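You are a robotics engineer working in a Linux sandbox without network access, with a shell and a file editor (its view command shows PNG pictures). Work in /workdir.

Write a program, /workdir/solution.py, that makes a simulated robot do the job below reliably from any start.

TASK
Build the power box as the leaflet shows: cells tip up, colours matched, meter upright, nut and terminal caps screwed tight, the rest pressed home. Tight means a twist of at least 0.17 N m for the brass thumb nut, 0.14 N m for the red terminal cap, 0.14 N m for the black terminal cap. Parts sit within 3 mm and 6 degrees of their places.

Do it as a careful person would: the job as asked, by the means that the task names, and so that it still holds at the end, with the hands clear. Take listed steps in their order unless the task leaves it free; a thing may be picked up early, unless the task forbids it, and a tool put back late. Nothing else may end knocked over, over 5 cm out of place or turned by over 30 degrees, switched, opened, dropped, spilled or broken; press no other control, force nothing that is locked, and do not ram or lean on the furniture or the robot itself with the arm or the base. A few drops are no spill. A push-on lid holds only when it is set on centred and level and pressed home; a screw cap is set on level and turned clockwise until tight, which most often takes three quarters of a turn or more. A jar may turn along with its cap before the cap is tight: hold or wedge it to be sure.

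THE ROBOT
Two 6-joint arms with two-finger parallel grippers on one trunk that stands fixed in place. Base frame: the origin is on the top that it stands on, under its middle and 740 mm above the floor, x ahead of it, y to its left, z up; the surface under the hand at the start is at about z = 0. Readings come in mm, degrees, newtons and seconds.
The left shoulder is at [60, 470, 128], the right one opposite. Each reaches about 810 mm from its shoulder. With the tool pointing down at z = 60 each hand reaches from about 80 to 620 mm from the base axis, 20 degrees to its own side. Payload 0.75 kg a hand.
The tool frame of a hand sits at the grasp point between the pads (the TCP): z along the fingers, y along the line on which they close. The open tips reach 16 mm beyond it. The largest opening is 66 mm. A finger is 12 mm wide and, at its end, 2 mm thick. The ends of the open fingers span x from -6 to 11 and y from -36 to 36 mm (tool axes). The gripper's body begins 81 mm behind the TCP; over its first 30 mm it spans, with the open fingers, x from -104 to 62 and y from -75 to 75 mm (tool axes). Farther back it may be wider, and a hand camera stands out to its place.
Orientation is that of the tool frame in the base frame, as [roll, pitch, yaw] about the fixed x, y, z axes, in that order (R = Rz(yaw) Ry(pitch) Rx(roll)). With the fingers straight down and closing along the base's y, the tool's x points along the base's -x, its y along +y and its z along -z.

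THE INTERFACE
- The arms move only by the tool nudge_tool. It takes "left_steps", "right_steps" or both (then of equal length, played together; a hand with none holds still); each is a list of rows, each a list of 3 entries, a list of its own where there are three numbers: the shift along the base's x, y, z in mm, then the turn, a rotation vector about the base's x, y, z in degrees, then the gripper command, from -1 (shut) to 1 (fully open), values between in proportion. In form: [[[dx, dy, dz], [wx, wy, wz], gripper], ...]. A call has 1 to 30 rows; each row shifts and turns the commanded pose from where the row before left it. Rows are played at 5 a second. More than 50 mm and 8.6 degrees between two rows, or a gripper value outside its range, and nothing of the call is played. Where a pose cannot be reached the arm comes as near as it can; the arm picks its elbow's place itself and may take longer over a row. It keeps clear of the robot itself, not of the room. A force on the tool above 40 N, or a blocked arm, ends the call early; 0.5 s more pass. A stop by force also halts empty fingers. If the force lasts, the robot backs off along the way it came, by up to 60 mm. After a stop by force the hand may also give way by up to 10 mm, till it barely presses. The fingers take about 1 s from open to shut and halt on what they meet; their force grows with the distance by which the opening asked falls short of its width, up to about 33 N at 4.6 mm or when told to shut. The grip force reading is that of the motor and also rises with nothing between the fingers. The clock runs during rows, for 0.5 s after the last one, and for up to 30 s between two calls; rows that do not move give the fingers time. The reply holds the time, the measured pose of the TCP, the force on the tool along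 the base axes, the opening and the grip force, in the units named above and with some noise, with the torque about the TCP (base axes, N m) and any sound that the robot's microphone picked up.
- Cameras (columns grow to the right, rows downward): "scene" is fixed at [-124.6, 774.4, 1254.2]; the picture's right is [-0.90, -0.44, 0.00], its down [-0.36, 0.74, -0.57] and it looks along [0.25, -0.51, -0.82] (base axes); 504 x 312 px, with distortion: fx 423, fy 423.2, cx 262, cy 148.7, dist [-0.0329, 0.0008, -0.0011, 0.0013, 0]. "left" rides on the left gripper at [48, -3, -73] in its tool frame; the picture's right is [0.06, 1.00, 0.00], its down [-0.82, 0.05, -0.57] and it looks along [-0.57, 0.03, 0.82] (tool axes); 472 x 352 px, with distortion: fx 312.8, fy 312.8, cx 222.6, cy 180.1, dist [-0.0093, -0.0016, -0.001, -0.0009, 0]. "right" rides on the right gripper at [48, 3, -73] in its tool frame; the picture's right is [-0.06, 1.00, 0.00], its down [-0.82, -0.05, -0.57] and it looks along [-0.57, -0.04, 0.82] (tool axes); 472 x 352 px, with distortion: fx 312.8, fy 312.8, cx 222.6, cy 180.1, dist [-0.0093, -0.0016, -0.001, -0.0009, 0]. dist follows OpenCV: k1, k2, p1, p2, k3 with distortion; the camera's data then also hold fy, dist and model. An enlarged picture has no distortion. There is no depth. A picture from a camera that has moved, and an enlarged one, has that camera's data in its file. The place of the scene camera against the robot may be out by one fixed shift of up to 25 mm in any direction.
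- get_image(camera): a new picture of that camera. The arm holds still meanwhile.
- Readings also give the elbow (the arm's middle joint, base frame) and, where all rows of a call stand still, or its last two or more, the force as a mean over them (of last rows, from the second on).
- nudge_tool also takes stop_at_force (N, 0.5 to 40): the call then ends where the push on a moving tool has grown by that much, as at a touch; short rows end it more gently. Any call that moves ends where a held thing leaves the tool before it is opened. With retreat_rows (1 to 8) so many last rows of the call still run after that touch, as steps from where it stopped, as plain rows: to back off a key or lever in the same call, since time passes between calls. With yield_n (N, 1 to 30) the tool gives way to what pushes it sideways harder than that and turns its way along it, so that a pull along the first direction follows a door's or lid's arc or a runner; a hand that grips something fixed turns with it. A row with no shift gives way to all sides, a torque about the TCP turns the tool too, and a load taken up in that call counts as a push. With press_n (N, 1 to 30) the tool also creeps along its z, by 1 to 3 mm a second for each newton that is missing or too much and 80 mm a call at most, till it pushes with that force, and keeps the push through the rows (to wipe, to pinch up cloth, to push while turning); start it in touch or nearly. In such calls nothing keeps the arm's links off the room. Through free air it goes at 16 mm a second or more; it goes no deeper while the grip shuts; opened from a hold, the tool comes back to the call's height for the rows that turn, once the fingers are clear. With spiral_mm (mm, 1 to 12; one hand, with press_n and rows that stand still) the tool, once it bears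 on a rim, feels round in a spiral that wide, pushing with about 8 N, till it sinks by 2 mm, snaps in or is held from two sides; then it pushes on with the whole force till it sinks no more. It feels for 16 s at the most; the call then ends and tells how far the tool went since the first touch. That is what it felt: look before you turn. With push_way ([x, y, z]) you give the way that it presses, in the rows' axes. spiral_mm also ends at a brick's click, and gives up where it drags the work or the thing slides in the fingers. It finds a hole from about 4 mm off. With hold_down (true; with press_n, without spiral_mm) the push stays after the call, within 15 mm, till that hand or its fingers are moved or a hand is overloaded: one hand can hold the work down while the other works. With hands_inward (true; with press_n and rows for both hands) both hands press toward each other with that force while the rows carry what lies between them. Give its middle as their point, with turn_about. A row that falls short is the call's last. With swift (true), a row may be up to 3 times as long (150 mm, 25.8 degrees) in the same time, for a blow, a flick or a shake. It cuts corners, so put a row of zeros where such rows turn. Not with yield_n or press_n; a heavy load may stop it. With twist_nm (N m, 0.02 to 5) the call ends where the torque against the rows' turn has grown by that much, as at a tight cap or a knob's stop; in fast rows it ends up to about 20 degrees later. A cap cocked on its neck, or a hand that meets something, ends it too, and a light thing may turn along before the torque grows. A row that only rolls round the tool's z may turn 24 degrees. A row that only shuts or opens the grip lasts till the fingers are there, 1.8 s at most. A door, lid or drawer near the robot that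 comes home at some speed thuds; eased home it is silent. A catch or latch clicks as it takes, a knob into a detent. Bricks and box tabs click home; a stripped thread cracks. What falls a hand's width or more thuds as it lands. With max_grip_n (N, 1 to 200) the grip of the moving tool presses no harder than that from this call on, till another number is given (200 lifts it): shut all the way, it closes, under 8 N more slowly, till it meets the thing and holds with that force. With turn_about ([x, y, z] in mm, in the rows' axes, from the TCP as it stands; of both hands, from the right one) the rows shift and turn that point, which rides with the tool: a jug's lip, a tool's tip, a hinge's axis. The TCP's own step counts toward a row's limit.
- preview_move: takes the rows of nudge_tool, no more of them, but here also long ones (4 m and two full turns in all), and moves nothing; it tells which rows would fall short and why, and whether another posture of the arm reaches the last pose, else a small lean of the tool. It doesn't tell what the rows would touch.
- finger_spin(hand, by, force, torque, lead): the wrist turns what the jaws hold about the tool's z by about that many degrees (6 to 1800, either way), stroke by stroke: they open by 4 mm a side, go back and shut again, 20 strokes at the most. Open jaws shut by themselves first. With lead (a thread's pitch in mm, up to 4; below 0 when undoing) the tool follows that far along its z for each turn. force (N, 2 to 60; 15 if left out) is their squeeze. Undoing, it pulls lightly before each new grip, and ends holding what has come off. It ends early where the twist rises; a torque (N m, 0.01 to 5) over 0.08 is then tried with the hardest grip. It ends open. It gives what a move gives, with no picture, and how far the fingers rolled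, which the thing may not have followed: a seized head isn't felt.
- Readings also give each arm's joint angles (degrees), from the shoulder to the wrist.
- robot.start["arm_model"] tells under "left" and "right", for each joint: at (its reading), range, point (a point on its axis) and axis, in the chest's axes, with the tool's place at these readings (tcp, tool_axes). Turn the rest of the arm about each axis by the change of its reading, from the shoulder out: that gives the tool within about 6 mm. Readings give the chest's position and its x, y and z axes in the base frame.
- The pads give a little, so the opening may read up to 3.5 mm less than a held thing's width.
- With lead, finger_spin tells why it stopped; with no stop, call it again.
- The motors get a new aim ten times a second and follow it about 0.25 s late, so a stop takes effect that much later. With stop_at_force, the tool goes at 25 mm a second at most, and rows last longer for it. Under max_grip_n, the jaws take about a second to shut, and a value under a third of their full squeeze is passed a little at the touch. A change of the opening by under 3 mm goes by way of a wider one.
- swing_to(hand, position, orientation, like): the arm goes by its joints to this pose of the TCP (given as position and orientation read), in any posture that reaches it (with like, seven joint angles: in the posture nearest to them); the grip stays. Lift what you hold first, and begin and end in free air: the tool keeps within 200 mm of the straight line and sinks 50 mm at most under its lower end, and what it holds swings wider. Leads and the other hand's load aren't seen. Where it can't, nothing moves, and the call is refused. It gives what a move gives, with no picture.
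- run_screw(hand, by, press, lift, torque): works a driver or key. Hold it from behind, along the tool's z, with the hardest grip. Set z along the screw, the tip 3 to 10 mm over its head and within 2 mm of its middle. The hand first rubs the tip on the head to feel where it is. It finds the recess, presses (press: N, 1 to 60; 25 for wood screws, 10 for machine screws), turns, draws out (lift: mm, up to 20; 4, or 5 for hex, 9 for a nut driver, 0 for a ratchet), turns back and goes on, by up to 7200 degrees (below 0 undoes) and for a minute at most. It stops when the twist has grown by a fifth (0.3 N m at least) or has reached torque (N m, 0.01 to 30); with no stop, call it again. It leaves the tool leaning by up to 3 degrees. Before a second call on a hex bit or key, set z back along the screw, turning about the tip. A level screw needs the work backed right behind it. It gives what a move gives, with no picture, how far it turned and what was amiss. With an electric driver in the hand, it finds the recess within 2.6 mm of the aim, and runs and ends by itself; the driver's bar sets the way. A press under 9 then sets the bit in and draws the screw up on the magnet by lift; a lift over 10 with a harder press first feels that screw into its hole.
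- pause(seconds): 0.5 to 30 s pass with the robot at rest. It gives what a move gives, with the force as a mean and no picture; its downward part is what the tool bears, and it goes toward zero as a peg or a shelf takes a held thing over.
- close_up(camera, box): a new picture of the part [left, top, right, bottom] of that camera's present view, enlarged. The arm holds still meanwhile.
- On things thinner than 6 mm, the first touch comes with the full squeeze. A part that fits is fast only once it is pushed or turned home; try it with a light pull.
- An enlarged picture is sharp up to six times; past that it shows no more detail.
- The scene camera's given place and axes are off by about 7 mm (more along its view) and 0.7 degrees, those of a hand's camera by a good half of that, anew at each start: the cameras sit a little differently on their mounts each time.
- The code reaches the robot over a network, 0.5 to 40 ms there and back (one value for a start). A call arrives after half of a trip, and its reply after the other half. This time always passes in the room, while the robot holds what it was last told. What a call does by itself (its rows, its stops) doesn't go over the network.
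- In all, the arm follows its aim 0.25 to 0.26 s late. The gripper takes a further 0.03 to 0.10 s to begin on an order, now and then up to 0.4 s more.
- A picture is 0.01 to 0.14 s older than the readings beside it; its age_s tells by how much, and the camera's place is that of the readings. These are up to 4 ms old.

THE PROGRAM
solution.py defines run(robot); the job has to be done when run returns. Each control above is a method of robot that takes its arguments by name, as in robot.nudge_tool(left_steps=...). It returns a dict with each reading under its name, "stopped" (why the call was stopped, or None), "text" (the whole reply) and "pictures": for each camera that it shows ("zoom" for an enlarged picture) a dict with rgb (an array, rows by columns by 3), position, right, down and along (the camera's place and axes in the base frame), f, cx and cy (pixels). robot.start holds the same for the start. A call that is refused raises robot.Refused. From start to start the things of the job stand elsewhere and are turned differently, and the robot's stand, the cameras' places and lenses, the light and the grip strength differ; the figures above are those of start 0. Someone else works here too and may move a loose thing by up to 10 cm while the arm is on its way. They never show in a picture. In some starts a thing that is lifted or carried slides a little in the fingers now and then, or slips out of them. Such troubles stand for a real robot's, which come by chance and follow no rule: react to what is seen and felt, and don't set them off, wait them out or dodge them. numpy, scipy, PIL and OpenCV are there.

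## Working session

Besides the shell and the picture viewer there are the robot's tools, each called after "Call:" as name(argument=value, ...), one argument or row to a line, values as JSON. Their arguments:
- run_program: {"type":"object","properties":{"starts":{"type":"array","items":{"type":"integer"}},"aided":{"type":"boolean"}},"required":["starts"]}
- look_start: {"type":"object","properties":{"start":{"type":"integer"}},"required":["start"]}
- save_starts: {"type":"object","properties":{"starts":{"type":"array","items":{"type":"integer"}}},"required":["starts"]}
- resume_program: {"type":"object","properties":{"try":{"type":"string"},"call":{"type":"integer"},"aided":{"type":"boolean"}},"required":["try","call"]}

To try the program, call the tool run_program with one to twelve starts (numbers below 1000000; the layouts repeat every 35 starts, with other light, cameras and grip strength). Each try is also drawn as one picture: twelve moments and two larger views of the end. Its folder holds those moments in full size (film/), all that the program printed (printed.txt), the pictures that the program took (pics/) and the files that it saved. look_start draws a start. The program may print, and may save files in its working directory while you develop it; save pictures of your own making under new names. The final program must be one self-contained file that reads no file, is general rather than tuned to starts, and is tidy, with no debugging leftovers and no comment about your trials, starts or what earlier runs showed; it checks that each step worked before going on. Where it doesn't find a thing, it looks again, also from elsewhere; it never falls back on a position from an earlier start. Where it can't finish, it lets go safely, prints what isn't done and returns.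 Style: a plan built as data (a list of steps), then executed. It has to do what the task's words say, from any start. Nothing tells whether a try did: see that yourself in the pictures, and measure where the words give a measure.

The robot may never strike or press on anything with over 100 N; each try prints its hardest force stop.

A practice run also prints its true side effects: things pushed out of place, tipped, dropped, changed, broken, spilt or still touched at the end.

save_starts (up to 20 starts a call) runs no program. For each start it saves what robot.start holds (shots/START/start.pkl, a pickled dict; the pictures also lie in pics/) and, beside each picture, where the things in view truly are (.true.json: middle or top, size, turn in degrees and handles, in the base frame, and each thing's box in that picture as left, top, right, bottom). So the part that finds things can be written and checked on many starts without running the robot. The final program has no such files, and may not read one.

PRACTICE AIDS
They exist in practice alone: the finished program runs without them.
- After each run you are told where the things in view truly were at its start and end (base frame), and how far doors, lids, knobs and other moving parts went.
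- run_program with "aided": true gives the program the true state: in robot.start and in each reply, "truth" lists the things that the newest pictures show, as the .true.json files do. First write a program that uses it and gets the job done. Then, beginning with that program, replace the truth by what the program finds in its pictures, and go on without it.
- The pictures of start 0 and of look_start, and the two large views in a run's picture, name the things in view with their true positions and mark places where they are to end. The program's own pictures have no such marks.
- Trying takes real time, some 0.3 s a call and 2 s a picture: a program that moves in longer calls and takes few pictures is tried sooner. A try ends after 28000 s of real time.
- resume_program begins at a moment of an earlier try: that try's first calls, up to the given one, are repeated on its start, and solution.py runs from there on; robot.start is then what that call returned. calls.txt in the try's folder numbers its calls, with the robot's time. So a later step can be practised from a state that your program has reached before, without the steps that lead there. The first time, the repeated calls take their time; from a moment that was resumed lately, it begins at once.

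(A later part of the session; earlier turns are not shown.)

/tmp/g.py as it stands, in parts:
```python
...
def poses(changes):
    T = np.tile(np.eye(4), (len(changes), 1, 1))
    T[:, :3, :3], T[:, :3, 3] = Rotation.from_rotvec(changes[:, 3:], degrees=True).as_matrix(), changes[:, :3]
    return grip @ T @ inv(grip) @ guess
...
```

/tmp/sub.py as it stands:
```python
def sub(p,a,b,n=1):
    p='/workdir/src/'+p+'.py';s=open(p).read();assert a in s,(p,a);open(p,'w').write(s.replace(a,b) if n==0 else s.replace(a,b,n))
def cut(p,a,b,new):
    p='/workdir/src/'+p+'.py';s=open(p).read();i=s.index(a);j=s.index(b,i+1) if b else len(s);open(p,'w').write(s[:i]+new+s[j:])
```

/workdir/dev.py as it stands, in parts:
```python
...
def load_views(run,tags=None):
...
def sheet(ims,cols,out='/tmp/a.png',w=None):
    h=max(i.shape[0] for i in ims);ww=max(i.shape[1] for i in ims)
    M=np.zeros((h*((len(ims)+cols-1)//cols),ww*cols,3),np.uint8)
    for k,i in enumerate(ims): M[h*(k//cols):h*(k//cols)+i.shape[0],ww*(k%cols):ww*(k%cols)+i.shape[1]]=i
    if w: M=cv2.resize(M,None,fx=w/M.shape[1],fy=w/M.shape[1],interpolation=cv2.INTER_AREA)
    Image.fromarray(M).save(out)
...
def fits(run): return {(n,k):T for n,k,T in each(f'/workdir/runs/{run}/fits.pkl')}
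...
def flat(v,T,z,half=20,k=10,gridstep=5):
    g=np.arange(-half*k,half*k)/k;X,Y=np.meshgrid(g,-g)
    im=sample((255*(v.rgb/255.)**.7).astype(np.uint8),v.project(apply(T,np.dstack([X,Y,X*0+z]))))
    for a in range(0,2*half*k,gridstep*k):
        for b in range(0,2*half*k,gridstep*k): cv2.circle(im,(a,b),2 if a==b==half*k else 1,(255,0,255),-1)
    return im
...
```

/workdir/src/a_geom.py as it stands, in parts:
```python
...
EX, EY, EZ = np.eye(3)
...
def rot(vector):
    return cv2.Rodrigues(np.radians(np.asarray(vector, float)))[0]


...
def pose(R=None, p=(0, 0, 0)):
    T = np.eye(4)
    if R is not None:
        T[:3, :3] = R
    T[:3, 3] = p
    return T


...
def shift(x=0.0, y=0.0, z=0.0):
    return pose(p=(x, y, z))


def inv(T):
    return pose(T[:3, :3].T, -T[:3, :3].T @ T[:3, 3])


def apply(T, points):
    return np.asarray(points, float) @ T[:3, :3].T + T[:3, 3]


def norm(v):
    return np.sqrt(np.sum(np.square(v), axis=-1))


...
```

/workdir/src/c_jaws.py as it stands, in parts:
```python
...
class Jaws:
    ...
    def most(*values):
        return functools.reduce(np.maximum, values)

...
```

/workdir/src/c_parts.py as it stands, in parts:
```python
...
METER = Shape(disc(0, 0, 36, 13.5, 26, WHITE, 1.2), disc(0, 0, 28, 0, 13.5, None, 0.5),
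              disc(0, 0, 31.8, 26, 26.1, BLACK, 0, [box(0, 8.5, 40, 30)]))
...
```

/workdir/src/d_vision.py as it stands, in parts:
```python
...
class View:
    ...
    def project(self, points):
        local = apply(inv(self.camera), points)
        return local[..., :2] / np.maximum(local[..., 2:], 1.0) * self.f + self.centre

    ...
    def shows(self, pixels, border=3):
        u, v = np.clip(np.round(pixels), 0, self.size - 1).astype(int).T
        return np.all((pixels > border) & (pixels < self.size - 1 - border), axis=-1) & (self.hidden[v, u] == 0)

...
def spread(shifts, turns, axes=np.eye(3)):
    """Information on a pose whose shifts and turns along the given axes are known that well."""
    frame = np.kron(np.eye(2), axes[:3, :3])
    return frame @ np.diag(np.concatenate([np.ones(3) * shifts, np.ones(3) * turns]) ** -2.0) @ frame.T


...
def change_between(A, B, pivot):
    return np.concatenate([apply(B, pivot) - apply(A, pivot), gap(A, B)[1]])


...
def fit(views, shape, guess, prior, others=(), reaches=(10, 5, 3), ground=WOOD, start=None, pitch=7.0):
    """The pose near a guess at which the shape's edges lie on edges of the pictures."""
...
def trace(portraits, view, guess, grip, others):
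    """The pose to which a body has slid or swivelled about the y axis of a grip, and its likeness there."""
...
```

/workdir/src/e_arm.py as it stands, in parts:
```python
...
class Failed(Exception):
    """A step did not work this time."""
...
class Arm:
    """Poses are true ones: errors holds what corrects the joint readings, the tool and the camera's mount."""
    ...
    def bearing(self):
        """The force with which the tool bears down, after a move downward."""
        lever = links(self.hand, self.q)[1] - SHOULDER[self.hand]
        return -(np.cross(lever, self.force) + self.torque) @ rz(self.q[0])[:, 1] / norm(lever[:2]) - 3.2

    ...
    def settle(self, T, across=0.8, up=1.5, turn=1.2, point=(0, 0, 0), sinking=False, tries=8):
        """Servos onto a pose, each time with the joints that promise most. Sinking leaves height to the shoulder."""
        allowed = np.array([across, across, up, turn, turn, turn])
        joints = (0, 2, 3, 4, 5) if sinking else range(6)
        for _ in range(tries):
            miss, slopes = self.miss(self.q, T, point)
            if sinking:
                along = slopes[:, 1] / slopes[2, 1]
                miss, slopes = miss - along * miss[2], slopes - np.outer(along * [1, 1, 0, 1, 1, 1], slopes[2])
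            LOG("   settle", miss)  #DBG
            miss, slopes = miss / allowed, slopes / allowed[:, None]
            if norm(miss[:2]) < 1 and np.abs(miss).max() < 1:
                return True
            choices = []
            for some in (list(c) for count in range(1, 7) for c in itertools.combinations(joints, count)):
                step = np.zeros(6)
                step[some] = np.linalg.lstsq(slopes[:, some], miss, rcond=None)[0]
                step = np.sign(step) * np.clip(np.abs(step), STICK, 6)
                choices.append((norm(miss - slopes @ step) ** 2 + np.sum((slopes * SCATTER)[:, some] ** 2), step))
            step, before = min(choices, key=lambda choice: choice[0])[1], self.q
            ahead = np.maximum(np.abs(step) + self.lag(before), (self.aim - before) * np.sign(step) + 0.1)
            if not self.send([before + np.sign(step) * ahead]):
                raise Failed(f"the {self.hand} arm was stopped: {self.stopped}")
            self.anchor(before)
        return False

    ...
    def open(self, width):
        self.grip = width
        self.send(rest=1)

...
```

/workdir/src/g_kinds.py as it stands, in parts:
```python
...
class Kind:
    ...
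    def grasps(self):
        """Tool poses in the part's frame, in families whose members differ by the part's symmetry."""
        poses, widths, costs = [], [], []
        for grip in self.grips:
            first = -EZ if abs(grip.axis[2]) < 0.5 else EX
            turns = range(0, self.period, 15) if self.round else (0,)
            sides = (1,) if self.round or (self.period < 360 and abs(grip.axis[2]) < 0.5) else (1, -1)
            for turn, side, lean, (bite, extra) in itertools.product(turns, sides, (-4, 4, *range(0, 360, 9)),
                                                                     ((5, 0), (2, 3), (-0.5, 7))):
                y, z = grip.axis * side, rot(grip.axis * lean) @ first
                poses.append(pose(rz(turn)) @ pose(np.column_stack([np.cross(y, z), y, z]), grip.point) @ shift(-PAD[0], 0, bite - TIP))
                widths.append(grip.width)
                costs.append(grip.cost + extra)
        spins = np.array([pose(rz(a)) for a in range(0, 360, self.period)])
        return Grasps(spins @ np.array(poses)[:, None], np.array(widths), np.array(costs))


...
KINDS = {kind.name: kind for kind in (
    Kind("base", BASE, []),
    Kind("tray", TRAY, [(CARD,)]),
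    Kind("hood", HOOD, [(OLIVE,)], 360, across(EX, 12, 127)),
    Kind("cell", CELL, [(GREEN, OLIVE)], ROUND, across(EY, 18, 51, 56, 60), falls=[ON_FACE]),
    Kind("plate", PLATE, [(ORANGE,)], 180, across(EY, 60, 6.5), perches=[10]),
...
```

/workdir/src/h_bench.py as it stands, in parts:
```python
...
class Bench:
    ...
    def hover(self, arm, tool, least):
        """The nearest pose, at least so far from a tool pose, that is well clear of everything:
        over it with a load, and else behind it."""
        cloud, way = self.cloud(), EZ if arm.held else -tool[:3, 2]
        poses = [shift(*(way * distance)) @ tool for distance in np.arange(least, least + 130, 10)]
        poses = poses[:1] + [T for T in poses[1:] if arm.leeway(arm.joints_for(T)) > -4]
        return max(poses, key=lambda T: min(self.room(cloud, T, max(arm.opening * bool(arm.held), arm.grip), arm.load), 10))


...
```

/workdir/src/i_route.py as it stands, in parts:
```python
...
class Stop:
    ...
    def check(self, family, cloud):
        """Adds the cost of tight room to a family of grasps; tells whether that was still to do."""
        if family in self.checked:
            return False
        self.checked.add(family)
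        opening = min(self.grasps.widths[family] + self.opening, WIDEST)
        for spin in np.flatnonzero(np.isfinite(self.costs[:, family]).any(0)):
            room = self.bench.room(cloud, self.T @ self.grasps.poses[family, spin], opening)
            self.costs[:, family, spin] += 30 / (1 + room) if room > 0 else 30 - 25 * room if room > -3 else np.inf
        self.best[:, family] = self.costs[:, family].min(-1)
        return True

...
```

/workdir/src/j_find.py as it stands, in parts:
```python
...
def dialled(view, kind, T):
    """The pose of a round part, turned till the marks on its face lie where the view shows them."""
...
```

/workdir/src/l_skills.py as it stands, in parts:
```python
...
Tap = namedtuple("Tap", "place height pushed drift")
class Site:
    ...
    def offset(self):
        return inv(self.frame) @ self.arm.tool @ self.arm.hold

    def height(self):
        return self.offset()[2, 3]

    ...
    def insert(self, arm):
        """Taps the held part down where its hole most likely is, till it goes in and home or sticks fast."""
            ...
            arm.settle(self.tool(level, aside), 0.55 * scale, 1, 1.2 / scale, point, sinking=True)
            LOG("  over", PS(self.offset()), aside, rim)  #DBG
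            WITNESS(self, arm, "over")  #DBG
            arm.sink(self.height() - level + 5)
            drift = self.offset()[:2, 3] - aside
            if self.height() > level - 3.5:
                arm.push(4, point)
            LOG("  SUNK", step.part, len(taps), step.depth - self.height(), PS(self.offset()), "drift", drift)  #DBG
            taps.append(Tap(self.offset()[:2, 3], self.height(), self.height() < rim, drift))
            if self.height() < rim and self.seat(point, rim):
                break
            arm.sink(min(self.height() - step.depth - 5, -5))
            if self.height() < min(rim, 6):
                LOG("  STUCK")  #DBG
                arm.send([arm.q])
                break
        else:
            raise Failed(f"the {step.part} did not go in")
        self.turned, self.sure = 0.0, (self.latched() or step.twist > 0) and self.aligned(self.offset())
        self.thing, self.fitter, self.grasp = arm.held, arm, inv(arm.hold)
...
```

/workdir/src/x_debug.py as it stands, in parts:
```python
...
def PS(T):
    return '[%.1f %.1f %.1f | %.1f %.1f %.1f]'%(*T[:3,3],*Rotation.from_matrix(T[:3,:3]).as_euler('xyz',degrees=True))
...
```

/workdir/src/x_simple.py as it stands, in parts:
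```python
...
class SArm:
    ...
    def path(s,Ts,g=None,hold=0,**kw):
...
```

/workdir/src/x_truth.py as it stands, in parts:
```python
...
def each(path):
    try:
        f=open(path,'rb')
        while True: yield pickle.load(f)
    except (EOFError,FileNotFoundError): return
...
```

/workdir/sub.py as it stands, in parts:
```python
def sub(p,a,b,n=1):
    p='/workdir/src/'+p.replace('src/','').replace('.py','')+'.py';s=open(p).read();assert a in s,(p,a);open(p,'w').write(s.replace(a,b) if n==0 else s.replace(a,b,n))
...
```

```bash
cd /workdir && cat fin.py; cat v.py; cat src/b_shape.py | sed -n 1,134p
```

```text
exec(open('/workdir/dev.py').read())
class Dummy: gains=np.ones(3)
def final_views(run,calls):
    run=run.replace('_','_start')
    L=[l.split() for l in open(f'/workdir/runs/{run}/calls.txt')]
    P=[int(l[0]) for l in L if l[3] in('close_up','get_image')]
    F=sorted(glob.glob(f'/workdir/runs/{run}/pics/*.png'),key=lambda f:int(os.path.basename(f).split('_')[0]));F=F[len(F)-len(P):]
    out=[]
    for c,f in zip(P,F):
        if c in calls:
            d=json.load(open(f[:-3]+'json'));d['rgb']=cv2.imread(f)[...,::-1];v=View(d);v.number=c;v.arm=Dummy();out.append(v)
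    return out
def paints_img(ch): return np.array(PAINTS+[(255,0,255)],np.uint8)[ch.paints]
exec(open('/workdir/dev.py').read())
ims=[]
for a in sys.argv[2:]:
    r,ns=a.split(':');ov=not ns.endswith('n');ims+=show(r.replace('_','_start'),[int(n) for n in ns.rstrip('n').split(',')],ret=True,overlay=ov)
c=int(sys.argv[1]);sheet(ims,c,w=min(1400,472*c))
# ---------------------------------------------------------------- shapes made of upright prisms

Prism = namedtuple("Prism", "round x y a b z0 z1 colour bevel holes")


def box(x, y, length, width, z0=0, z1=0, colour=None, bevel=0.0, holes=()):
    return Prism(False, x, y, length / 2, width / 2, z0, z1, colour, bevel, holes)


def disc(x, y, diameter, z0=0, z1=0, colour=None, bevel=0.0, holes=()):
    return Prism(True, x, y, diameter / 2, diameter / 2, z0, z1, colour, bevel, holes)


class Shape:
    """A solid that can be hit by rays, measured against points and asked for its edges."""

    def __init__(self, *prisms):
        self.prisms = prisms
        self.owners = [i for i, p in enumerate(prisms) for _ in p.holes]
        outlines = list(prisms) + [h for p in prisms for h in p.holes]
        self.round = np.array([p.round for p in outlines])
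        self.plan = np.array([(p.x, p.y, p.a, p.b) for p in outlines], float)
        self.heights = np.array([(p.z0, p.z1) for p in prisms], float)
        self.colours = np.array([p.colour or (np.nan,) * 3 for p in prisms], float)
        self.low = np.min([(p.x - p.a, p.y - p.b, p.z0) for p in prisms], axis=0)
        self.high = np.max([(p.x + p.a, p.y + p.b, p.z1) for p in prisms], axis=0)
        self.middle, self.radius = (self.low + self.high) / 2, norm(self.high - self.low) / 2
        self.corners = np.array(list(itertools.product(*zip(self.low, self.high))))
        self.samples = {}

    def placed(self, x, y, z):
        """Its prisms at another place, without their holes."""
        return [p._replace(x=p.x + x, y=p.y + y, z0=p.z0 + z, z1=p.z1 + z, holes=()) for p in self.prisms]

    def cast(self, eye, rays):
        """For each ray the depth of its first hit, the prism hit, and whether on a flat end."""
        rays = np.where(np.abs(rays) < 1e-9, 1e-9, rays).T
        enter = np.empty((len(self.plan), rays.shape[1]))
        leave = np.empty_like(enter)
        x, y, a, b = (self.plan[~self.round] - [eye[0], eye[1], 0, 0]).T[:, :, None]
        tx, ty, wx, wy = x / rays[0], y / rays[1], a / np.abs(rays[0]), b / np.abs(rays[1])
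        enter[~self.round], leave[~self.round] = np.maximum(tx - wx, ty - wy), np.minimum(tx + wx, ty + wy)
        x, y, a, b = (self.plan[self.round] - [eye[0], eye[1], 0, 0]).T[:, :, None]
        flat = rays[0] ** 2 + rays[1] ** 2
        t = (x * rays[0] + y * rays[1]) / flat
        w = t * t - (x * x + y * y - a * a) / flat
        w = np.where(w > 0, np.sqrt(np.abs(w)), -1.0)
        enter[self.round], leave[self.round] = t - w, t + w
        n = len(self.prisms)
        tz = (self.heights.mean(1) - eye[2])[:, None] / rays[2]
        wz = np.diff(self.heights) / 2 / np.abs(rays[2])
        near, far = np.maximum(enter[:n], tz - wz), np.minimum(leave[:n], tz + wz)
        for hole, i in enumerate(self.owners, n):
            near[i] = np.where((enter[hole] <= near[i]) & (near[i] < leave[hole]), leave[hole], near[i])
        near[(near > far) | (near < 0)] = np.inf
        hit, each = near.argmin(0), np.arange(rays.shape[1])
        return near[hit, each], hit, near[hit, each] == (tz - wz)[hit, each]

    def distance(self, points):
        """Distance of each point from the solid, holes ignored; below 0 inside."""
        n = len(self.prisms)
        x, y, a, b = self.plan[:n].T[:, :, None]
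        dx, dy = np.abs(points[:, 0] - x), np.abs(points[:, 1] - y)
        square = np.hypot(np.maximum(dx - a, 0), np.maximum(dy - b, 0)) + np.minimum(np.maximum(dx - a, dy - b), 0)
        side = np.where(self.round[:n, None], np.hypot(dx, dy) - a, square)
        up = np.abs(points[:, 2] - self.heights.mean(1)[:, None]) - np.diff(self.heights) / 2
        return (np.hypot(np.maximum(side, 0), np.maximum(up, 0)) + np.minimum(np.maximum(side, up), 0)).min(0)

    def cloud(self):
        """Points on the tops and walls, close enough together to keep a finger out."""
        points = []
        for p in (p for p in self.prisms if p.z1 - p.z0 > 0.5):
            step = 5.0 if max(p.a, p.b) < 45 else 9.0
            xs, ys = (np.linspace(-half, half, int(2 * half / step) + 2) for half in (p.a, p.b))
            top = np.array(list(itertools.product(xs, ys)))
            rim = top[(np.abs(top) > [p.a - 0.01, p.b - 0.01]).any(1)]
            if p.round:
                rim = np.array([rz(a)[:2, 0] for a in np.linspace(0, 360, int(p.a) + 5, endpoint=False)]) * p.a
                top = np.vstack([rim, top[norm(top) < p.a - 2]])
            layers = [(top, p.z1)] + [(rim, z) for z in np.arange(p.z1 - 2 * step, p.z0 - 0.1, -2 * step)]
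            points += [np.column_stack([flat + [p.x, p.y], np.full(len(flat), z)]) for flat, z in layers]
        return np.concatenate(points)

    def creases(self, spacing):
        """Points on all rims and corners: place, direction, the two face normals and the bevel."""
        if spacing not in self.samples:
            rows = []

            def line(start, way, length, n1, n2, bevel):
                count = max(2, int(length / spacing + 0.37))
                rows.extend([*(start + way * length * (i + 1) / (count + 1)), *way, *n1, *n2, bevel]
                            for i in range(count))

            for p in self.prisms:
                ends = [(p.z1, EZ)] + ([(p.z0, -EZ)] if p.z1 - p.z0 > 1.5 else [])
                for o, out in [(p, 1)] + [(h, -1) for h in p.holes]:
                    c = np.array([o.x, o.y, 0.0])
                    if o.round:
                        count = max(10, int(2 * math.pi * o.a / spacing + 0.37))
                        for (z, up), i in itertools.product(ends, range(count)):
                            n, t, _ = rz(360 * i / count).T
                            rows.append([*(c + n * o.a + EZ * z), *t, *(n * out), *up, o.bevel])
                        continue
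                    for n, t, a, b in ((EX, EY, o.a, o.b), (EY, -EX, o.b, o.a), (-EX, -EY, o.a, o.b), (-EY, EX, o.b, o.a)):
                        for z, up in ends:
                            line(c + n * a - t * b + EZ * z, t, 2 * b, n * out, up, o.bevel)
                        if p.z1 - p.z0 > 4:
                            line(c + n * a + t * b + EZ * p.z0, EZ, p.z1 - p.z0, n * out, t * out, o.bevel)
            self.samples[spacing] = np.array(rows)
        return self.samples[spacing]

    def edges(self, eye, spacing):
        """Edge points as seen from the eye: place just outside, place on the bevel, direction."""
        rows = self.creases(spacing)
        sharp, way, n1, n2, bevel = rows[:, :3], rows[:, 3:6], rows[:, 6:9], rows[:, 9:12], rows[:, 12:]
        front1, front2 = np.sum((eye - sharp) * n1, 1) > 0, np.sum((eye - sharp) * n2, 1) > 0
        out = unit(np.cross(way, eye - sharp))
        out *= np.sign(np.sum(out * (n1 + n2), 1))[:, None]
        out = np.where((front1 & front2)[:, None], unit(n1 + n2), out)
        seen = front1 | front2
        found = [((sharp + 0.02 * (n1 + n2))[seen], (sharp + bevel * (out - n1 - n2))[seen], way[seen])]
        for p in self.prisms:
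            away = math.hypot(eye[0] - p.x, eye[1] - p.y)
            if p.round and p.z1 - p.z0 > 3 and away > p.a * 1.05:
                count = max(2, int((p.z1 - p.z0) / spacing + 0.37))
                axis = np.array([p.x, p.y, 0]) + np.linspace(p.z0, p.z1, count + 2)[1:-1, None] * EZ
                for side in (1, -1):
                    turn = heading(eye - axis[0]) + side * math.degrees(math.acos(p.a / away))
                    out = rz(turn)[:, 0]
                    found.append((axis + out * (p.a + 0.02), axis + out * p.a, np.tile(EZ, (count, 1))))
        return [np.concatenate(column) for column in zip(*found)]
```

```bash
cd /workdir && cat > /tmp/m.py <<'E'
exec(open('/workdir/dev.py').read())
run='039_start270';F=fits(run);ims=[]
for v in load_views(run,lambda d,n:n>=287):
    H=F.get((v.number,'hood'))
    if H is None: continue
    T=H@shift(74,28,90)
    if not v.shows(v.project(apply(T,[[0,0,26],[18,0,26],[-18,0,26],[0,18,26],[0,-18,26]]))).all(): continue
    f=fit([v],METER,T,spread(1,2),[],reaches=(6,3));T2=dialled(v,KINDS['meter'],f.T)
    f=fit([v],METER,T2,spread(.3,(.3,.3,3),T2),[],reaches=(5,3))
    print(v.number,v.call,round(f.score,2),PS(inv(T)@f.T));ims.append(flat(v,T,26,22,7))
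v=load_views(run,lambda d,n:n==287)[0];ims.insert(0,flat(v,F[287,'meter'],26,22,7))
sheet(ims[:8],4)
E
./py /tmp/m.py; ls runs/039_start270; tail -3 runs/039_start270/printed.txt
```

```text
288 754 0.49 [-0.1 0.8 0.7 | 3.2 0.1 -1.1]
calls.txt
film
film.png
fits.pkl
log.txt
pics
printed.txt
solution.py
states.pkl
trace.pkl
views.pkl
```

```bash
cd /workdir && W=200 Q=1 X='travel|route|witness|twist|sink' ./rng 039_270 756 940 | grep -E 'sight|PRESSED|heard|stroke'; ./py v.py 3 039_270:287,288,308,309,328,329n
```

```text
769 sight view 291 0.7 270 [ 0.6 -1.19 -0.36 -0.33 -0.44 -0.26] [357.4 33.4 11.9 | 0.1 -0.5 -89.7]
771 sight view 292 0.66 259 [-0.15 0.02 0.16 -0.02 0.05 -0. ] [357.1 33.4 12.1 | 0.1 -0.5 -89.7]
776 sight view 295 0.58 222 [ 0.24 0.11 -0.19 0.06 0.01 0.02] [357.4 33.6 11.8 | 0.1 -0.4 -89.7]
783 sight view 297 0.6 153 [-0.04 0.04 0.49 0.46 -0. 0.07] [357.4 34.5 11.8 | 0.1 0.0 -89.6]
787 sight view 298 0.69 153 [ 0.9 1.83 0.23 0.83 0.57 -0.74] [356.4 37.5 10.7 | -0.5 0.9 -90.4]
789 sight view 299 0.73 198 [-0.16 -1.19 -0.23 -0.84 -0.67 0.87] [358.5 35.2 11.8 | 0.2 0.0 -89.5]
792 sight view 300 0.65 446 [-0.07 0.01 -0.07 0.39 -0.03 0.27] [358.8 36.1 11.3 | 0.2 0.4 -89.2]
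799 stroke 0 322.3 w 23.9 Mz 0.02 turned 0.9 [-0.09 -0.3 23.45]
802 sight view 301 0.7 394 [ 0.15 -0.28 0.22 -0.01 -0.03 1.06] [360.3 36.4 11.6 | 0.2 0.4 -88.2]
806 stroke 1 324.36 w 23.9 Mz 0.02 turned 1.8 [-0.58 -0.32 23.73]
809 sight view 302 0.69 400 [-0.3 -0.04 0.32 -0.03 0.07 0.31] [360.3 36.5 11.9 | 0.2 0.4 -87.8]
813 stroke 2 324.51 w 22.7 Mz 0.03 turned 2.7 [-0.26 0.44 21.51]
816 sight view 303 0.71 402 [ 0.18 0.1 -0.17 -0.02 -0.01 -0.1 ] [360.3 36.5 11.7 | 0.2 0.3 -87.9]
820 stroke 3 325.31 w 22.7 Mz 0.03 turned 3.6 [-0.88 -0.82 20.86]
823 sight view 304 0.72 399 [-0.01 0.01 0.05 0.01 0.04 0.22] [360.5 36.7 11.7 | 0.1 0.4 -87.7]
830 stroke 4 156.64 w 22.5 Mz 0.29 turned 4.04 [-0.13 -0.74 20.01]
832 > l{1} [326.47 103.82 139.64] F [ 0.7 -0.4 -7. ] M [-0.06, -0.19, -0.01] w 32.6 0.0 heard: pop
836 sight view 305 0.58 27 [-5.32 -0.11 0.26 -0.37 0.12 -1.13] [355.2 36.6 0.0 | -0.0 -0.0 -88.9]
842 > r{2} [350.99 34.94 159.64] F [ 2.7 4.3 10.1] M [0.1, -0.09, 0.05] w 0.0 19.5 heard: snap
842 PRESSED hood [-1.04 -0.53 -1.87] ['snap']
854 sight view 308 0.66 93 [-1.36 -2.73 -0.03 -0.7 0.2 -1.33] [357.1 33.3 12.7 | -0.1 -0.3 -89.1]
856 sight view 309 0.7 98 [ 0.17 0.3 -0.55 -0.13 0.18 -0.46] [356.4 33.6 12.4 | -0.3 -0.5 -89.5]
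861 sight view 312 0.63 83 [ 0.19 -0.3 0.23 0.03 -0.29 0.21] [357.4 33.2 12.4 | 0.0 -0.4 -89.3]
865 > l{2} [385.8 106.73 145.12] F [ 3.3 -4. 16.3] M [0.28, 0.12, -0.02] w 23.6 24.9 heard: pop
868 sight view 314 0.64 80 [ 0.07 0.26 -0.25 0.25 -0.24 0.12] [358.1 33.9 11.8 | 0.3 -0.2 -89.2]
872 sight view 315 0.77 96 [0.26 1.13 0.26 0.85 0.21 0.46] [358.5 36.4 11.1 | 0.1 0.7 -88.7]
874 sight view 316 0.77 142 [-0.37 -0.72 -0.38 -0.36 0.02 -0.12] [357.9 35.1 11.1 | 0.0 0.3 -88.8]
877 sight view 317 0.61 214 [ 0.39 -0.02 -0.22 0.07 0.05 -0.36] [357.8 35.3 10.9 | -0.0 0.4 -89.2]
881 stroke 0 322.53 w 23.0 Mz 0.06 turned 0.9 [-1.95 -0.78 23.98]
884 sight view 318 0.6 207 [-0.02 1.09 -0.23 0.14 0.09 1.16] [359.0 36.1 10.5 | -0.1 0.5 -88.1]
887 stroke 1 324.89 w 22.3 Mz 0.04 turned 1.8 [-0.5 -1. 21.53]
890 sight view 319 0.61 191 [-0.71 0.17 0.57 -0.02 -0.01 0.79] [359.3 35.9 11.1 | -0.1 0.5 -87.3]
894 stroke 2 324.67 w 23.8 Mz 0.05 turned 2.7 [-0.65 -0.69 23.35]
897 sight view 320 0.63 208 [-0.09 -0.41 0.18 0.07 -0.11 -0.62] [358.6 35.9 11.1 | 0.0 0.6 -87.9]
901 stroke 3 324.5 w 23.9 Mz 0.05 turned 3.6 [-1.42 0.17 20.74]
904 sight view 321 0.61 197 [0.26 0.38 0.5 0.08 0.03 0.19] [359.1 36.3 11.6 | -0.0 0.6 -87.7]
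910 stroke 4 148.08 w 22.9 Mz 0.14 turned 4.01 [-0.33 -0.27 20.27]
916 sight view 322 0.6 27 [-3.55 -0.06 0.45 -0.65 -0.02 -1.28] [355.5 36.3 0.0 | -0.0 -0.0 -89.0]
924 > r{2} [351.32 33.56 159.62] F [1.8 4.3 8.9] M [0.19, -0.04, 0.16] w 0.0 19.0 heard: snap
924 PRESSED hood [ 0.51 -0.8 -1.6 ] ['snap']
928 sight view 323 0.0 0 [ 0. 0. 0.45 -0.65 -0.03 -0. ] [359.1 36.3 0.0 | 0.0 0.0 -87.7]
937 PRESSED hood [-0.13 -0.4 -1.37] []
```

View /workdir/runs/039_start270/film.png

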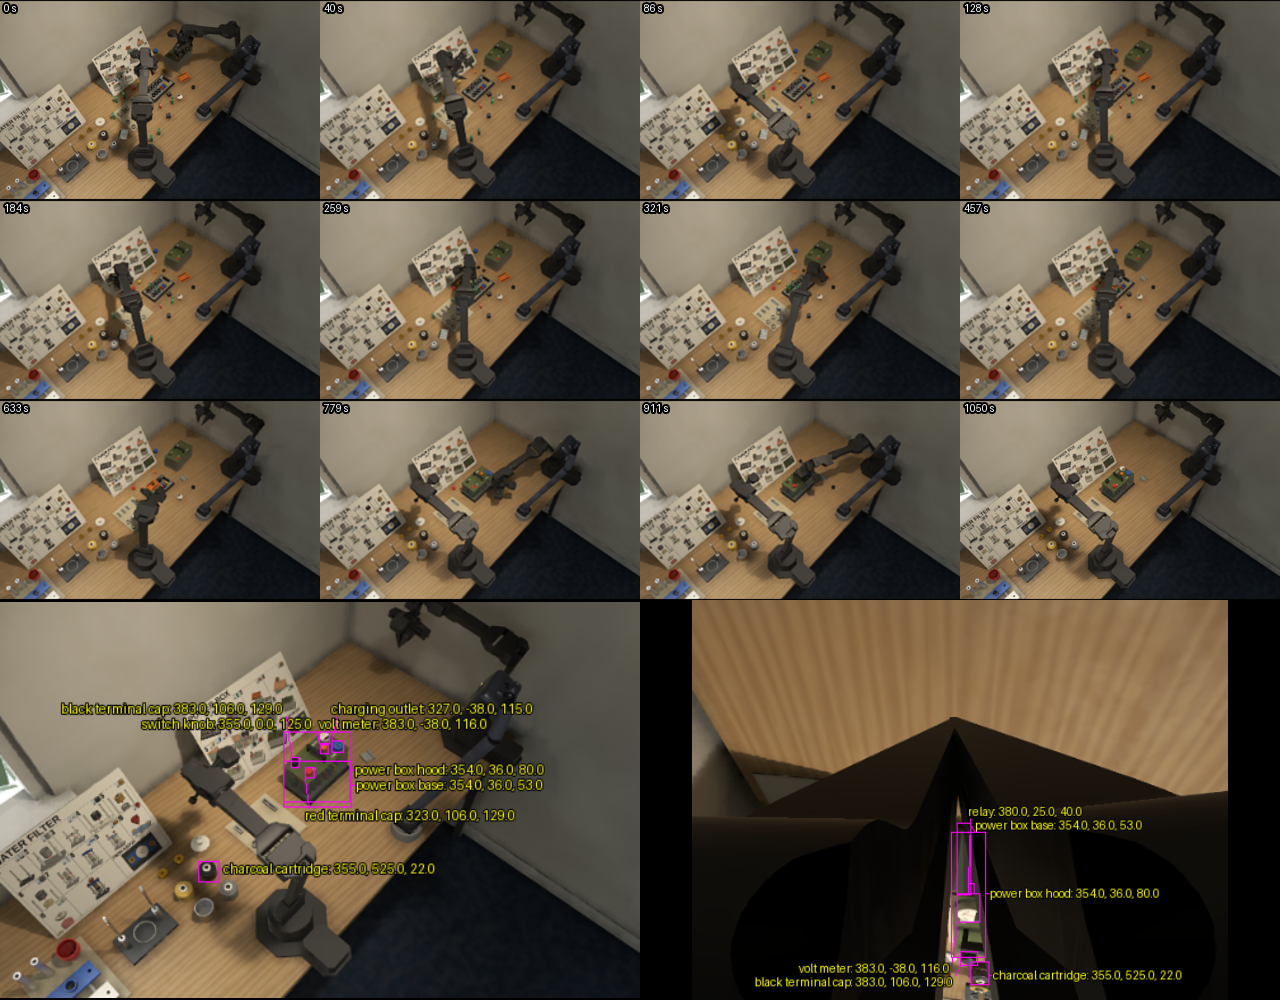

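```bash
cd /workdir && cat > /tmp/m.py <<'E'
exec(open('/workdir/dev.py').read())
ims=[]
for s in (270,257,261,262):
  run=f'039_start{s}';F=fits(run)
  n=max(k for k,name in F if name=='meter' and (k+1,'hood') in F)
  v,w=load_views(run,lambda d,i:i in(n,n+1))
  T=F[n+1,'hood']@shift(74,28,90);M=F[n,'meter'];print(s,n,PS(inv(T)@M))
  ims.append(flat(v,pose(T[:3,:3],apply(M,26*EZ)),0,20,9,2))
sheet(ims,4)
E
./py /tmp/m.py
```

```text
270 287 [0.2 0.2 1.1 | 2.3 1.5 -0.5]
257 348 [-0.2 0.4 -0.0 | -0.6 -0.0 0.2]
261 301 [0.7 -0.0 0.1 | -0.9 -0.2 0.1]
262 368 [0.3 -0.5 0.4 | -1.5 -0.4 -0.6]
```

View /tmp/a.png

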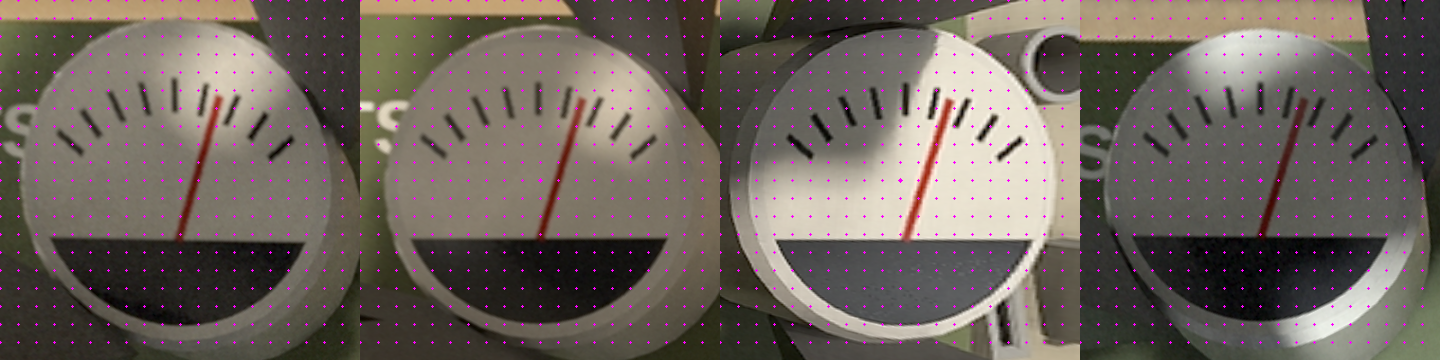

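```bash
cd /workdir && ./py v.py 3 039_270:291,298,305,315,322,323n
```

```text
(no output)
```

View /tmp/a.png

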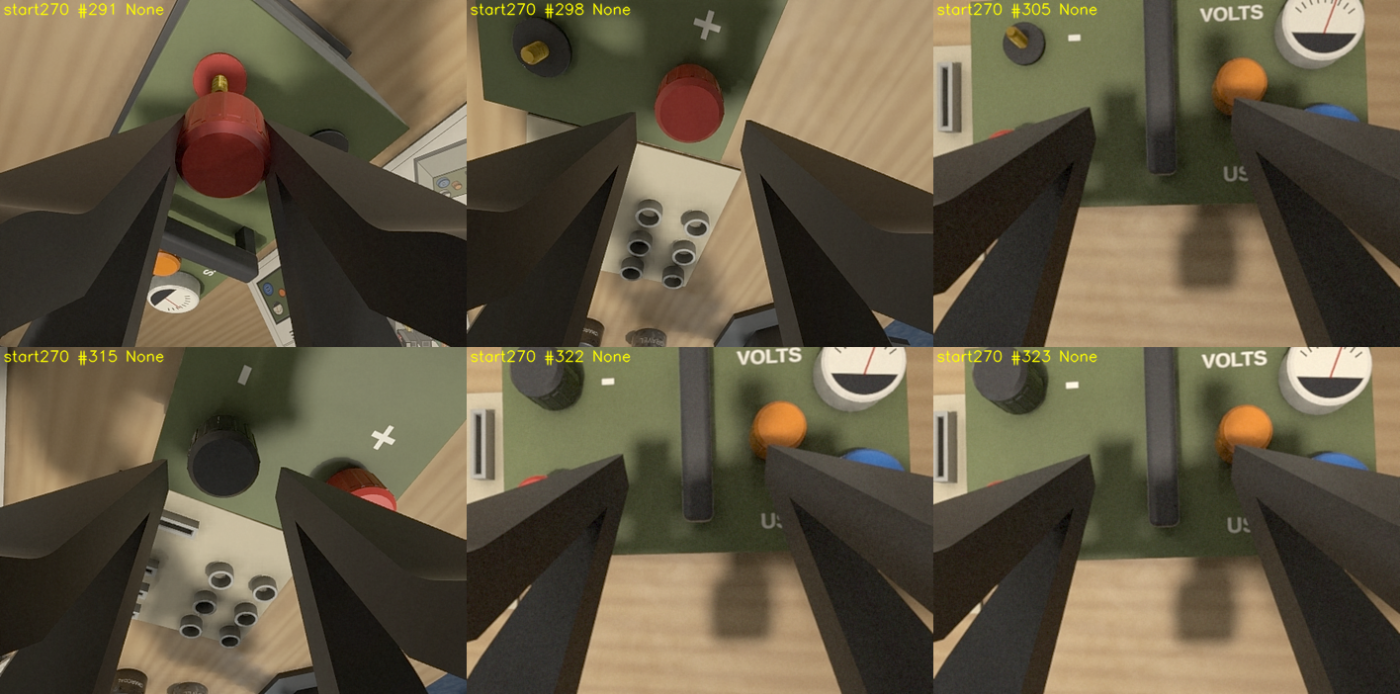

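```bash
cd /workdir && grep -l RESEAT runs/*/log.txt; grep -h 'PRESSED hood' runs/03[3-9]*/log.txt | sed -E 's/.*PRESSED hood \[ *//; s/\]/ /' | awk '{printf "%.0f%s ", $3, ($4 ~ /snap/ ? "s":"")}'; echo
cat > /tmp/b.py <<'E'
exec(open('/workdir/dev.py').read())
out=[]
for run in sorted(os.path.basename(r) for a in ('033','039') for r in glob.glob(f'/workdir/runs/{a}_*')):
    L=open(f'runs/{run}/log.txt').read().split('\n');S=set()
    for i,l in enumerate(L):
        if ' settle ' in l: S.add(int(l.split()[0]))
    last=None;T=list(each(f'runs/{run}/trace.pkl'))
    for d,n in zip(T,T[1:]):
        if any(c in S for c in range(d['call'],n['call'])):
            a=Arm.__new__(Arm);a.hand=d['hand'];a.q=d['q'];a.force=np.array(d['reply'][a.hand+'_force']);a.torque=np.array(d['reply'][a.hand+'_torque'])
            out.append((a.bearing(),run,d['call'],d['held']))
b=np.array([o[0] for o in out]);print(len(b),np.percentile(b,[1,50,90,99,99.5,99.8]))
for o in sorted(out,key=lambda o:(o[1],o[2])):
    if o[0]>8: print('%.0f'%o[0],o[1][:4]+o[1][9:],*o[2:],end='; ')
E
./py /tmp/b.py
```

```text
runs/039_start269/log.txt
1 2s 1 2s 2s 2 -0 1s 0s 0 1 1 1s 2s 1s 1 1 0s 1s 1 1 0s 0s 0s 0 -0 1s 1s 1s 0 -0 1s -0s 0 1 0s 0s 0 1 0s 1s 1s 1 1 2s 0s 0 1 1 2s 2s 2 1 -1s 1s 2s 1 1 1s 1s 1s -0s -1 0 2s 2s 2s 2s 2 1 3s 2s 1 2s 2s 3 1 2s 2s 2 0 2s 1s 2s 1 1 1s 1s 1s 1 1 1s -0s 0 1 0s 0s 1s 2 1 1s 2s 1s 6 3 5 -3 -3 -2s -2s -1 
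5047 [-11.48  -4.34   1.33   5.71   9.73  23.26]
9 033_177 591 None; 12 033_177 689 None; 12 033_177 690 None; 11 033_180 671 None; 9 033_188 508 None; 9 033_188 724 None; 13 033_223 474 None; 14 033_223 475 None; 9 033_223 477 None; 10 033_223 515 None; 8 033_223 517 None; 10 033_223 519 None; 14 033_223 520 None; 10 033_223 521 None; 15 039_263 797 None; 20 039_263 798 None; 20 039_263 799 None; 18 039_263 800 None; 29 039_263 801 None; 32 039_263 802 None; 10 039_265 415 None; 24 039_265 416 None; 27 039_265 417 None; 28 039_265 418 None; 35 039_265 419 None; 35 039_265 420 None; 15 039_265 433 None; 30 039_265 434 None; 31 039_265 435 None; 24 039_265 448 None; 29 039_265 449 None; 10 039_266 715 relay; 
```

```bash
cd /workdir && awk '$1>=785&&$1<=808' runs/039_start263/log.txt | cut -c1-200; ./py v.py 3 039_263:$(awk '$1>=785&&$1<=808&&/view/{for(i=1;i<=NF;i++) if($i=="view") printf "%s%s",s,$(i+1); s=","}' runs/039_start263/log.txt)
```

```text
 785  874.9       > nudge_ {'left_steps': 5} [368.75 -39.93 110.94] F [ 12.  -17.8  -1. ] M [-0.3, -0.19, 0.11] w 28.9 0.0  
 785  874.9 ===== 13 charger
 785  874.9   travel left [ -3.76 -17.39 108.05 -30.69  84.02 -95.83] level 130 0 slack 11.88
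 786  878.1       > nudge_ {'left_steps': 13} [339.97 346.99 264.35] F [ 9.8 -1.7  3.6] M [0.16, -0.36, 0.19] w 66.0 0.1  
 787  878.1   travel left [ -70.01   -1.27   92.03   10.98   95.14 -119.39] level 0 0 slack 12.0
 788  880.7       > nudge_ {'left_steps': 10} [207.87 170.57 226.96] F [-2.8  9.8 -5.5] M [-0.24, 0.05, -0.06] w 66.0 0.1  
 789  880.7   travel left [-74.68 -15.51 118.41  35.4  110.19   7.77] level 0 0 slack 12.0
 790  885.1       > nudge_ {'left_steps': 19} [204.92 337.86 228.23] F [ 2.2 -8.5  0.5] M [-0.32, 0.15, -0.14] w 66.0 0.1  
 791  885.1   STUDY charger view 320 0.65 1.0 known 0.64 best charger 0.65 [-0.45  0.1   1.95 -0.07  0.12  0.04] [334.7 327.1 7.3 | -22.3 89.7 67.9]
 791  885.1 route charger 125 [('left', '[357.0 354.7 14.9 | 179.6 -35.9 -179.5]', '[103.7 -153.6 55.6 | 180.0 54.0 60.0]'), ('right', '[121.5 -172.4 51.5 | 180.0 -54.0 150.0]', '[324.4 -98.0 72.6 | -
 791  885.1   travel left [-16.01  28.82  92.14  -6.06  94.77 -11.65] level 0 0 slack 6.12
 792  908.4       > nudge_ {'left_steps': 14} [379.59 353.61  46.98] F [-10.6   2.3   2.8] M [0.15, 0.23, -0.14] w 66.0 0.0  
 793  908.4   locate charger view 323 0.59 0.89 known 0.65 best charger 0.65 [ 1.54 -0.04 -0.07 -0.86 -0.35  0.17] [336.3 327.1 7.6 | -138.4 89.3 -48.0]
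 794  909.2       > nudge_ {'left_steps': 1} [381.79 354.04  49.06] F [11.9 -3.5 -3.7] M [0.2, 0.36, -0.1] w 66.0 0.1  
 795  910.6       > nudge_ {'left_steps': 4} [361.85 355.46  19.76] F [ 9.1 -1.4  7.9] M [-0.16, 0.4, 0.04] w 65.6 0.1  
 795  910.6    settle [-3.36 -0.62 -4.74  0.33  0.13  0.11]
 796  911.3       > nudge_ {'left_steps': 1} [361.58 355.57  19.58] F [13.  -2.1  9.1] M [-0.25, 0.38, -0.01] w 65.6 0.1  
 796  911.3    settle [-3.18 -0.67 -4.47  0.58  0.83 -0.09]
 797  912.0       > nudge_ {'left_steps': 1} [361.62 355.66  19.3 ] F [-2.9  3.3 17.9] M [-0.67, -0.33, 0.21] w 65.6 0.1  
 797  912.0    settle [-3.15 -0.72 -4.27  0.81  0.23 -0.15]
 798  912.8       > nudge_ {'left_steps': 1} [361.43 355.66  19.3 ] F [-3.   3.7 22.3] M [-0.95, -0.26, 0.32] w 65.6 0.1  
 798  912.8    settle [-2.93 -0.72 -4.29  0.81  0.13 -0.15]
 799  913.5       > nudge_ {'left_steps': 1} [361.52 355.65  19.29] F [ 0.   3.7 23.5] M [-1.08, -0.24, 0.47] w 66.0 0.0  
 799  913.5    settle [-2.99 -0.74 -4.32  0.73 -0.17 -0.08]
 800  914.3       > nudge_ {'left_steps': 1} [361.21 355.56  19.3 ] F [14.9 -0.1 22.9] M [-0.77, 0.44, 0.16] w 65.6 0.1  
 800  914.3    settle [-2.76 -0.63 -4.24  0.82  0.43 -0.06]
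 801  915.0       > nudge_ {'left_steps': 1} [361.22 355.66  19.2 ] F [-3.   4.2 31.5] M [-1.43, -0.2, 0.52] w 66.0 0.2  
 801  915.0    settle [-2.76 -0.71 -4.16  0.81  0.33 -0.15]
 802  915.8       > nudge_ {'left_steps': 1} [361.1  355.55  19.19] F [-0.8  4.8 34.9] M [-1.46, -0.15, 0.59] w 65.6 0.1  
 802  915.8    settle [-2.63 -0.65 -4.14  0.73  0.33  0.01]
 803  916.5       > nudge_ {'left_steps': 1} [361.1  355.45  19.19] F [-0.8  4.9 37.2] M [-1.48, -0.05, 0.52] w 65.6 0.1  
 804  916.5   between view 324 0.58 0.92 [-1.37  0.27  0.58 -0.19 -0.12 -0.23]
 805  918.3       > nudge_ {'left_steps': 1} [360.8  350.06  19.12] F [ 4.4 -0.6 38.2] M [-1.17, -0.04, 0.38] w 54.1 32.9  
 805  918.3   gripped 54.1 of 55
 805  918.3   travel left [-76.48  37.09  78.76 -61.59  39.99  89.44] level 190 0 slack 2.26
 806  924.9       > nudge_ {'left_steps': 30} [221.19 -58.   197.82] F [-6.5 14.  -3.1] M [0.38, 0.0, -0.2] w 54.1 32.3  
 807  928.3       > nudge_ {'left_steps': 14} [  96.27 -150.11   67.33] F [ 0.5 -1.9  4.6] M [0.2, 0.08, -0.38] w 54.1 31.7  
 808  928.3   gauge view 325 0.85 [ 1.17 -0.04  0.12 -0.   -0.5   1.  ]
```

```bash
cd /workdir && cat sub.py && cat > /tmp/e.py <<'E'
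exec(open('/workdir/sub.py').read())
sub('e_arm','''        """Servos onto a pose, each time with the joints that promise most. Sinking leaves height to the shoulder."""''',
'''        """Servos onto a pose, each time with the joints that promise most, and keeps over what it comes to bear on.
        Sinking leaves height to the shoulder."""''')
sub('e_arm','''        for _ in range(tries):
            miss, slopes = self.miss(self.q, T, point)
''','''        for _ in range(tries):
            if self.bearing() > 10:
                T = shift(z=max(0.0, 1 - change_between(self.tool, T, point)[2])) @ T
            miss, slopes = self.miss(self.q, T, point)
''')
sub('h_bench','''        """The nearest pose, at least so far from a tool pose, that is well clear of everything:
        over it with a load, and else behind it."""''','''        """The nearest pose, at least so far from a tool pose and with a free way to it, that is well clear of everything:
        over it with a load, and else behind it."""''')
sub('h_bench','''        return max(poses, key=lambda T: min(self.room(cloud, T, max(arm.opening * bool(arm.held), arm.grip), arm.load), 10))
''','''        rooms = np.minimum([self.room(cloud, T, max(arm.opening * bool(arm.held), arm.grip), arm.load) for T in poses], 10)
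        return poses[rooms[np.minimum.accumulate(rooms) > min(rooms[0] - 1, 4) - 10 * bool(arm.held)].argmax()]
''')
sub('i_route','''        """Adds the cost of tight room to a family of grasps; tells whether that was still to do."""''',
'''        """Adds the cost of tight room, there and on the way in, to a family of grasps; tells whether that was still to do."""''')
sub('i_route','''            room = self.bench.room(cloud, self.T @ self.grasps.poses[family, spin], opening)
''','''            tool = self.T @ self.grasps.poses[family, spin]
            room = min(self.bench.room(cloud, tool @ shift(z=-back), opening) for back in (0, 20, 40))
''')
sub('g_kinds','''                y, z = grip.axis * side, rot(grip.axis * lean) @ first
''','''                y, z = grip.axis * side, rot(grip.axis * lean) @ first
                if self.round and bite * norm(z[:2]) + 5 * abs(z[2]) < 4.2:  # the fingers must reach past its thickest
                    continue
''')
E
./py /tmp/e.py; cat routes.py; grep -n 'shunned' src/*.py
```

```text
def sub(p,a,b,n=1):
    p='/workdir/src/'+p.replace('src/','').replace('.py','')+'.py';s=open(p).read();assert a in s,(p,a);open(p,'w').write(s.replace(a,b) if n==0 else s.replace(a,b,n))
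def cut(p,a,b,new):
    p='/workdir/src/'+p.replace('src/','').replace('.py','')+'.py';s=open(p).read();i=s.index(a);j=s.index(b,i+1) if b else len(s);open(p,'w').write(s[:i]+new+s[j:])
exec(open('/workdir/dev.py').read())
from fake import Fake
for s in map(int,sys.argv[1:]):
    rb=Fake(globals(),s);arms=[Arm(rb,h,[]) for h in HANDS];arms[0].wall=250;arms[1].wall=120;B=Bench(arms);B.things=[t for t in map(thing_from_truth,truth(s)) if t];B.clutter=dev_leaflet();B.clutter=B.clutter[cKDTree([t.middle for t in B.things]).query(B.clutter)[0]>45];out=[];t0=time.time()
    b=B.named('base')[0].T;far=[int(min(norm((apply(b,p)-sh)[:2]) for sh in SHOULDER.values())) for p in ([-51,0,0],[-70,-30,0],[-70,30,0])]
    for st in PLAN:
        c=[t for t in B.named(st.part) if t.carrier is None]
        on=B.named(st.onto)[0]
        if not c: t=Thing(KINDS[st.part],shift(*st.place));t.carrier=on;B.things.append(t);continue
        t=min(c,key=lambda t:(t.T[2,2]<.9,-B.elbow_room(t)))
        try:
            next_leg(B,t,on.T@shift(*st.place));cost,r=DBG['route']
            if cost>(110 if st.part=='charger' else 62): out.append('%s %.0f '%(st.part,cost)+' '.join('%s%d/%d'%(HANDS[h][0],angle((a.T@a.grasp(h,f))[:3,2],-EZ)+.5,angle((b.T@b.grasp(h,f))[:3,2],-EZ)+.5) for a,h,f,b in r))
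        except Failed as e: out.append('NONE %s %s'%(st.part,t.middle.round()))
        t.own=shift(*st.place);t.carrier=on
    print(s,far,'%.0fs'%(time.time()-t0),'; '.join(out),flush=True)
src/i_route.py:81:def next_leg(bench, thing, goal, shunned=(), without=()):
src/i_route.py:104:    for arm, tool in shunned:
src/l_skills.py:5:        self.bench, self.scout, self.shunned, self.latest, self.portraits = bench, scout, [], None, []
src/l_skills.py:18:        self.shunned.append((arm, thing.T @ leg.pick))
src/l_skills.py:21:            self.shunned.pop()
src/l_skills.py:42:        self.shunned.pop()
src/l_skills.py:112:            leg = next_leg(self.bench, thing, place, self.shunned)
src/l_skills.py:125:            if next_leg(bench, thing, goal, self.shunned, [other]).cost + 2 * LEG_COST < cost:
src/l_skills.py:160:            leg = next_leg(self.bench, thing, site.frame, self.shunned)
src/l_skills.py:569:        self.handler.shunned.clear()
```

```bash
cd /workdir && cat > /tmp/e.py <<'E'
exec(open('/workdir/sub.py').read())
sub('h_bench','''        return poses[rooms[np.minimum.accumulate(rooms) > min(rooms[0] - 1, 4) - 10 * bool(arm.held)].argmax()]
''','''        barred = np.minimum.accumulate(rooms) < (-np.inf if arm.held else min(rooms[0] - 1, 4))
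        return poses[rooms[~barred].argmax()]
''')
sub('l_skills','''        self.shunned.pop()
        slip =''','''        slip =''')
sub('l_skills','''            taps.append(Tap(self.offset()[:2, 3], self.height(), self.height() < rim, drift))
''','''            taps.append(Tap(self.offset()[:2, 3], self.height(), self.height() < rim, drift))
            if len(taps) > 1 and min(tap.height for tap in taps) > step.depth + 7:
                raise Failed(f"something is in the way of the {step.part}")
''')
E
./py /tmp/e.py; (SRC=/workdir/bak/src_038 ./py routes.py 2 3 8 13 14 20 21 22 23 26 28 29 > /tmp/r0.txt &  ./py routes.py 2 3 8 13 14 20 21 22 23 26 28 29 > /tmp/r1.txt; wait); paste -d'\n' /tmp/r0.txt /tmp/r1.txt
```

```text
2 [506, 474, 508] 5s plate inf ; red fuse 174 l18/18 l36/54 l45/45; blue fuse 127 l18/18
2 [506, 474, 508] 7s plate inf ; red fuse 174 l18/18 l36/54 l45/45; blue fuse 127 l18/18
3 [509, 510, 478] 2s charger 114 l36/54 l54/36; outlet 63 r27/27
3 [509, 510, 478] 5s charger 114 l36/54 l54/36; outlet 63 r27/27
8 [472, 439, 476] 4s cell 79 l36/54
8 [472, 439, 476] 7s cell 79 l36/54; charger 111 l45/45 r54/36
13 [569, 534, 583] 3s red fuse 129 l54/36 l45/45
13 [569, 534, 583] 5s red fuse 129 l54/36 l45/45
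14 [482, 517, 477] 5s cell 71 l4/4 r9/9; cell 66 l27/27; red fuse 64 l36/36; blue fuse 98 l27/27; relay 63 l4/4 r9/9
14 [482, 517, 477] 8s cell 71 l4/4 r9/9; cell 66 l27/27; red fuse 64 l36/36; blue fuse 98 l27/27; relay 63 l4/4 r9/9
20 [449, 449, 418] 2s cell 73 l36/54; cell 69 l36/54; cell 79 l45/45; relay 83 l45/45 l9/9
20 [449, 449, 418] 4s cell 73 l36/54; cell 69 l36/54; cell 79 l45/45; relay 83 l45/45 l9/9
21 [509, 474, 517] 3s relay 115 l27/27 r54/36
21 [509, 474, 517] 6s relay 115 l27/27 r54/36
22 [540, 507, 545] 3s yellow fuse 71 l18/18; relay 69 l4/4 r18/18
22 [540, 507, 545] 6s yellow fuse 71 l18/18; relay 69 l4/4 r18/18
23 [553, 563, 544] 2s cell 70 l18/18; relay 69 r9/9; charger 111 l36/54 l54/36
23 [553, 563, 544] 4s cell 70 l18/18; relay 69 r9/9; charger 111 l36/54 l54/36
26 [561, 561, 563] 4s cell 74 l45/45; cell 84 l18/18; cell 86 l39/54; relay 62 l0/0 r9/9; relay inf 
26 [561, 561, 563] 6s cell 74 l45/45; cell 84 l18/18; cell 86 l39/54; relay 62 l0/0 r9/9; relay inf 
28 [445, 414, 447] 3s charger 112 l36/54 r54/36
28 [445, 414, 447] 6s charger 113 l36/54 l54/36
29 [421, 395, 454] 2s yellow fuse 106 l5/0 r45/45
29 [421, 395, 454] 5s yellow fuse 106 l5/0 r45/45
```

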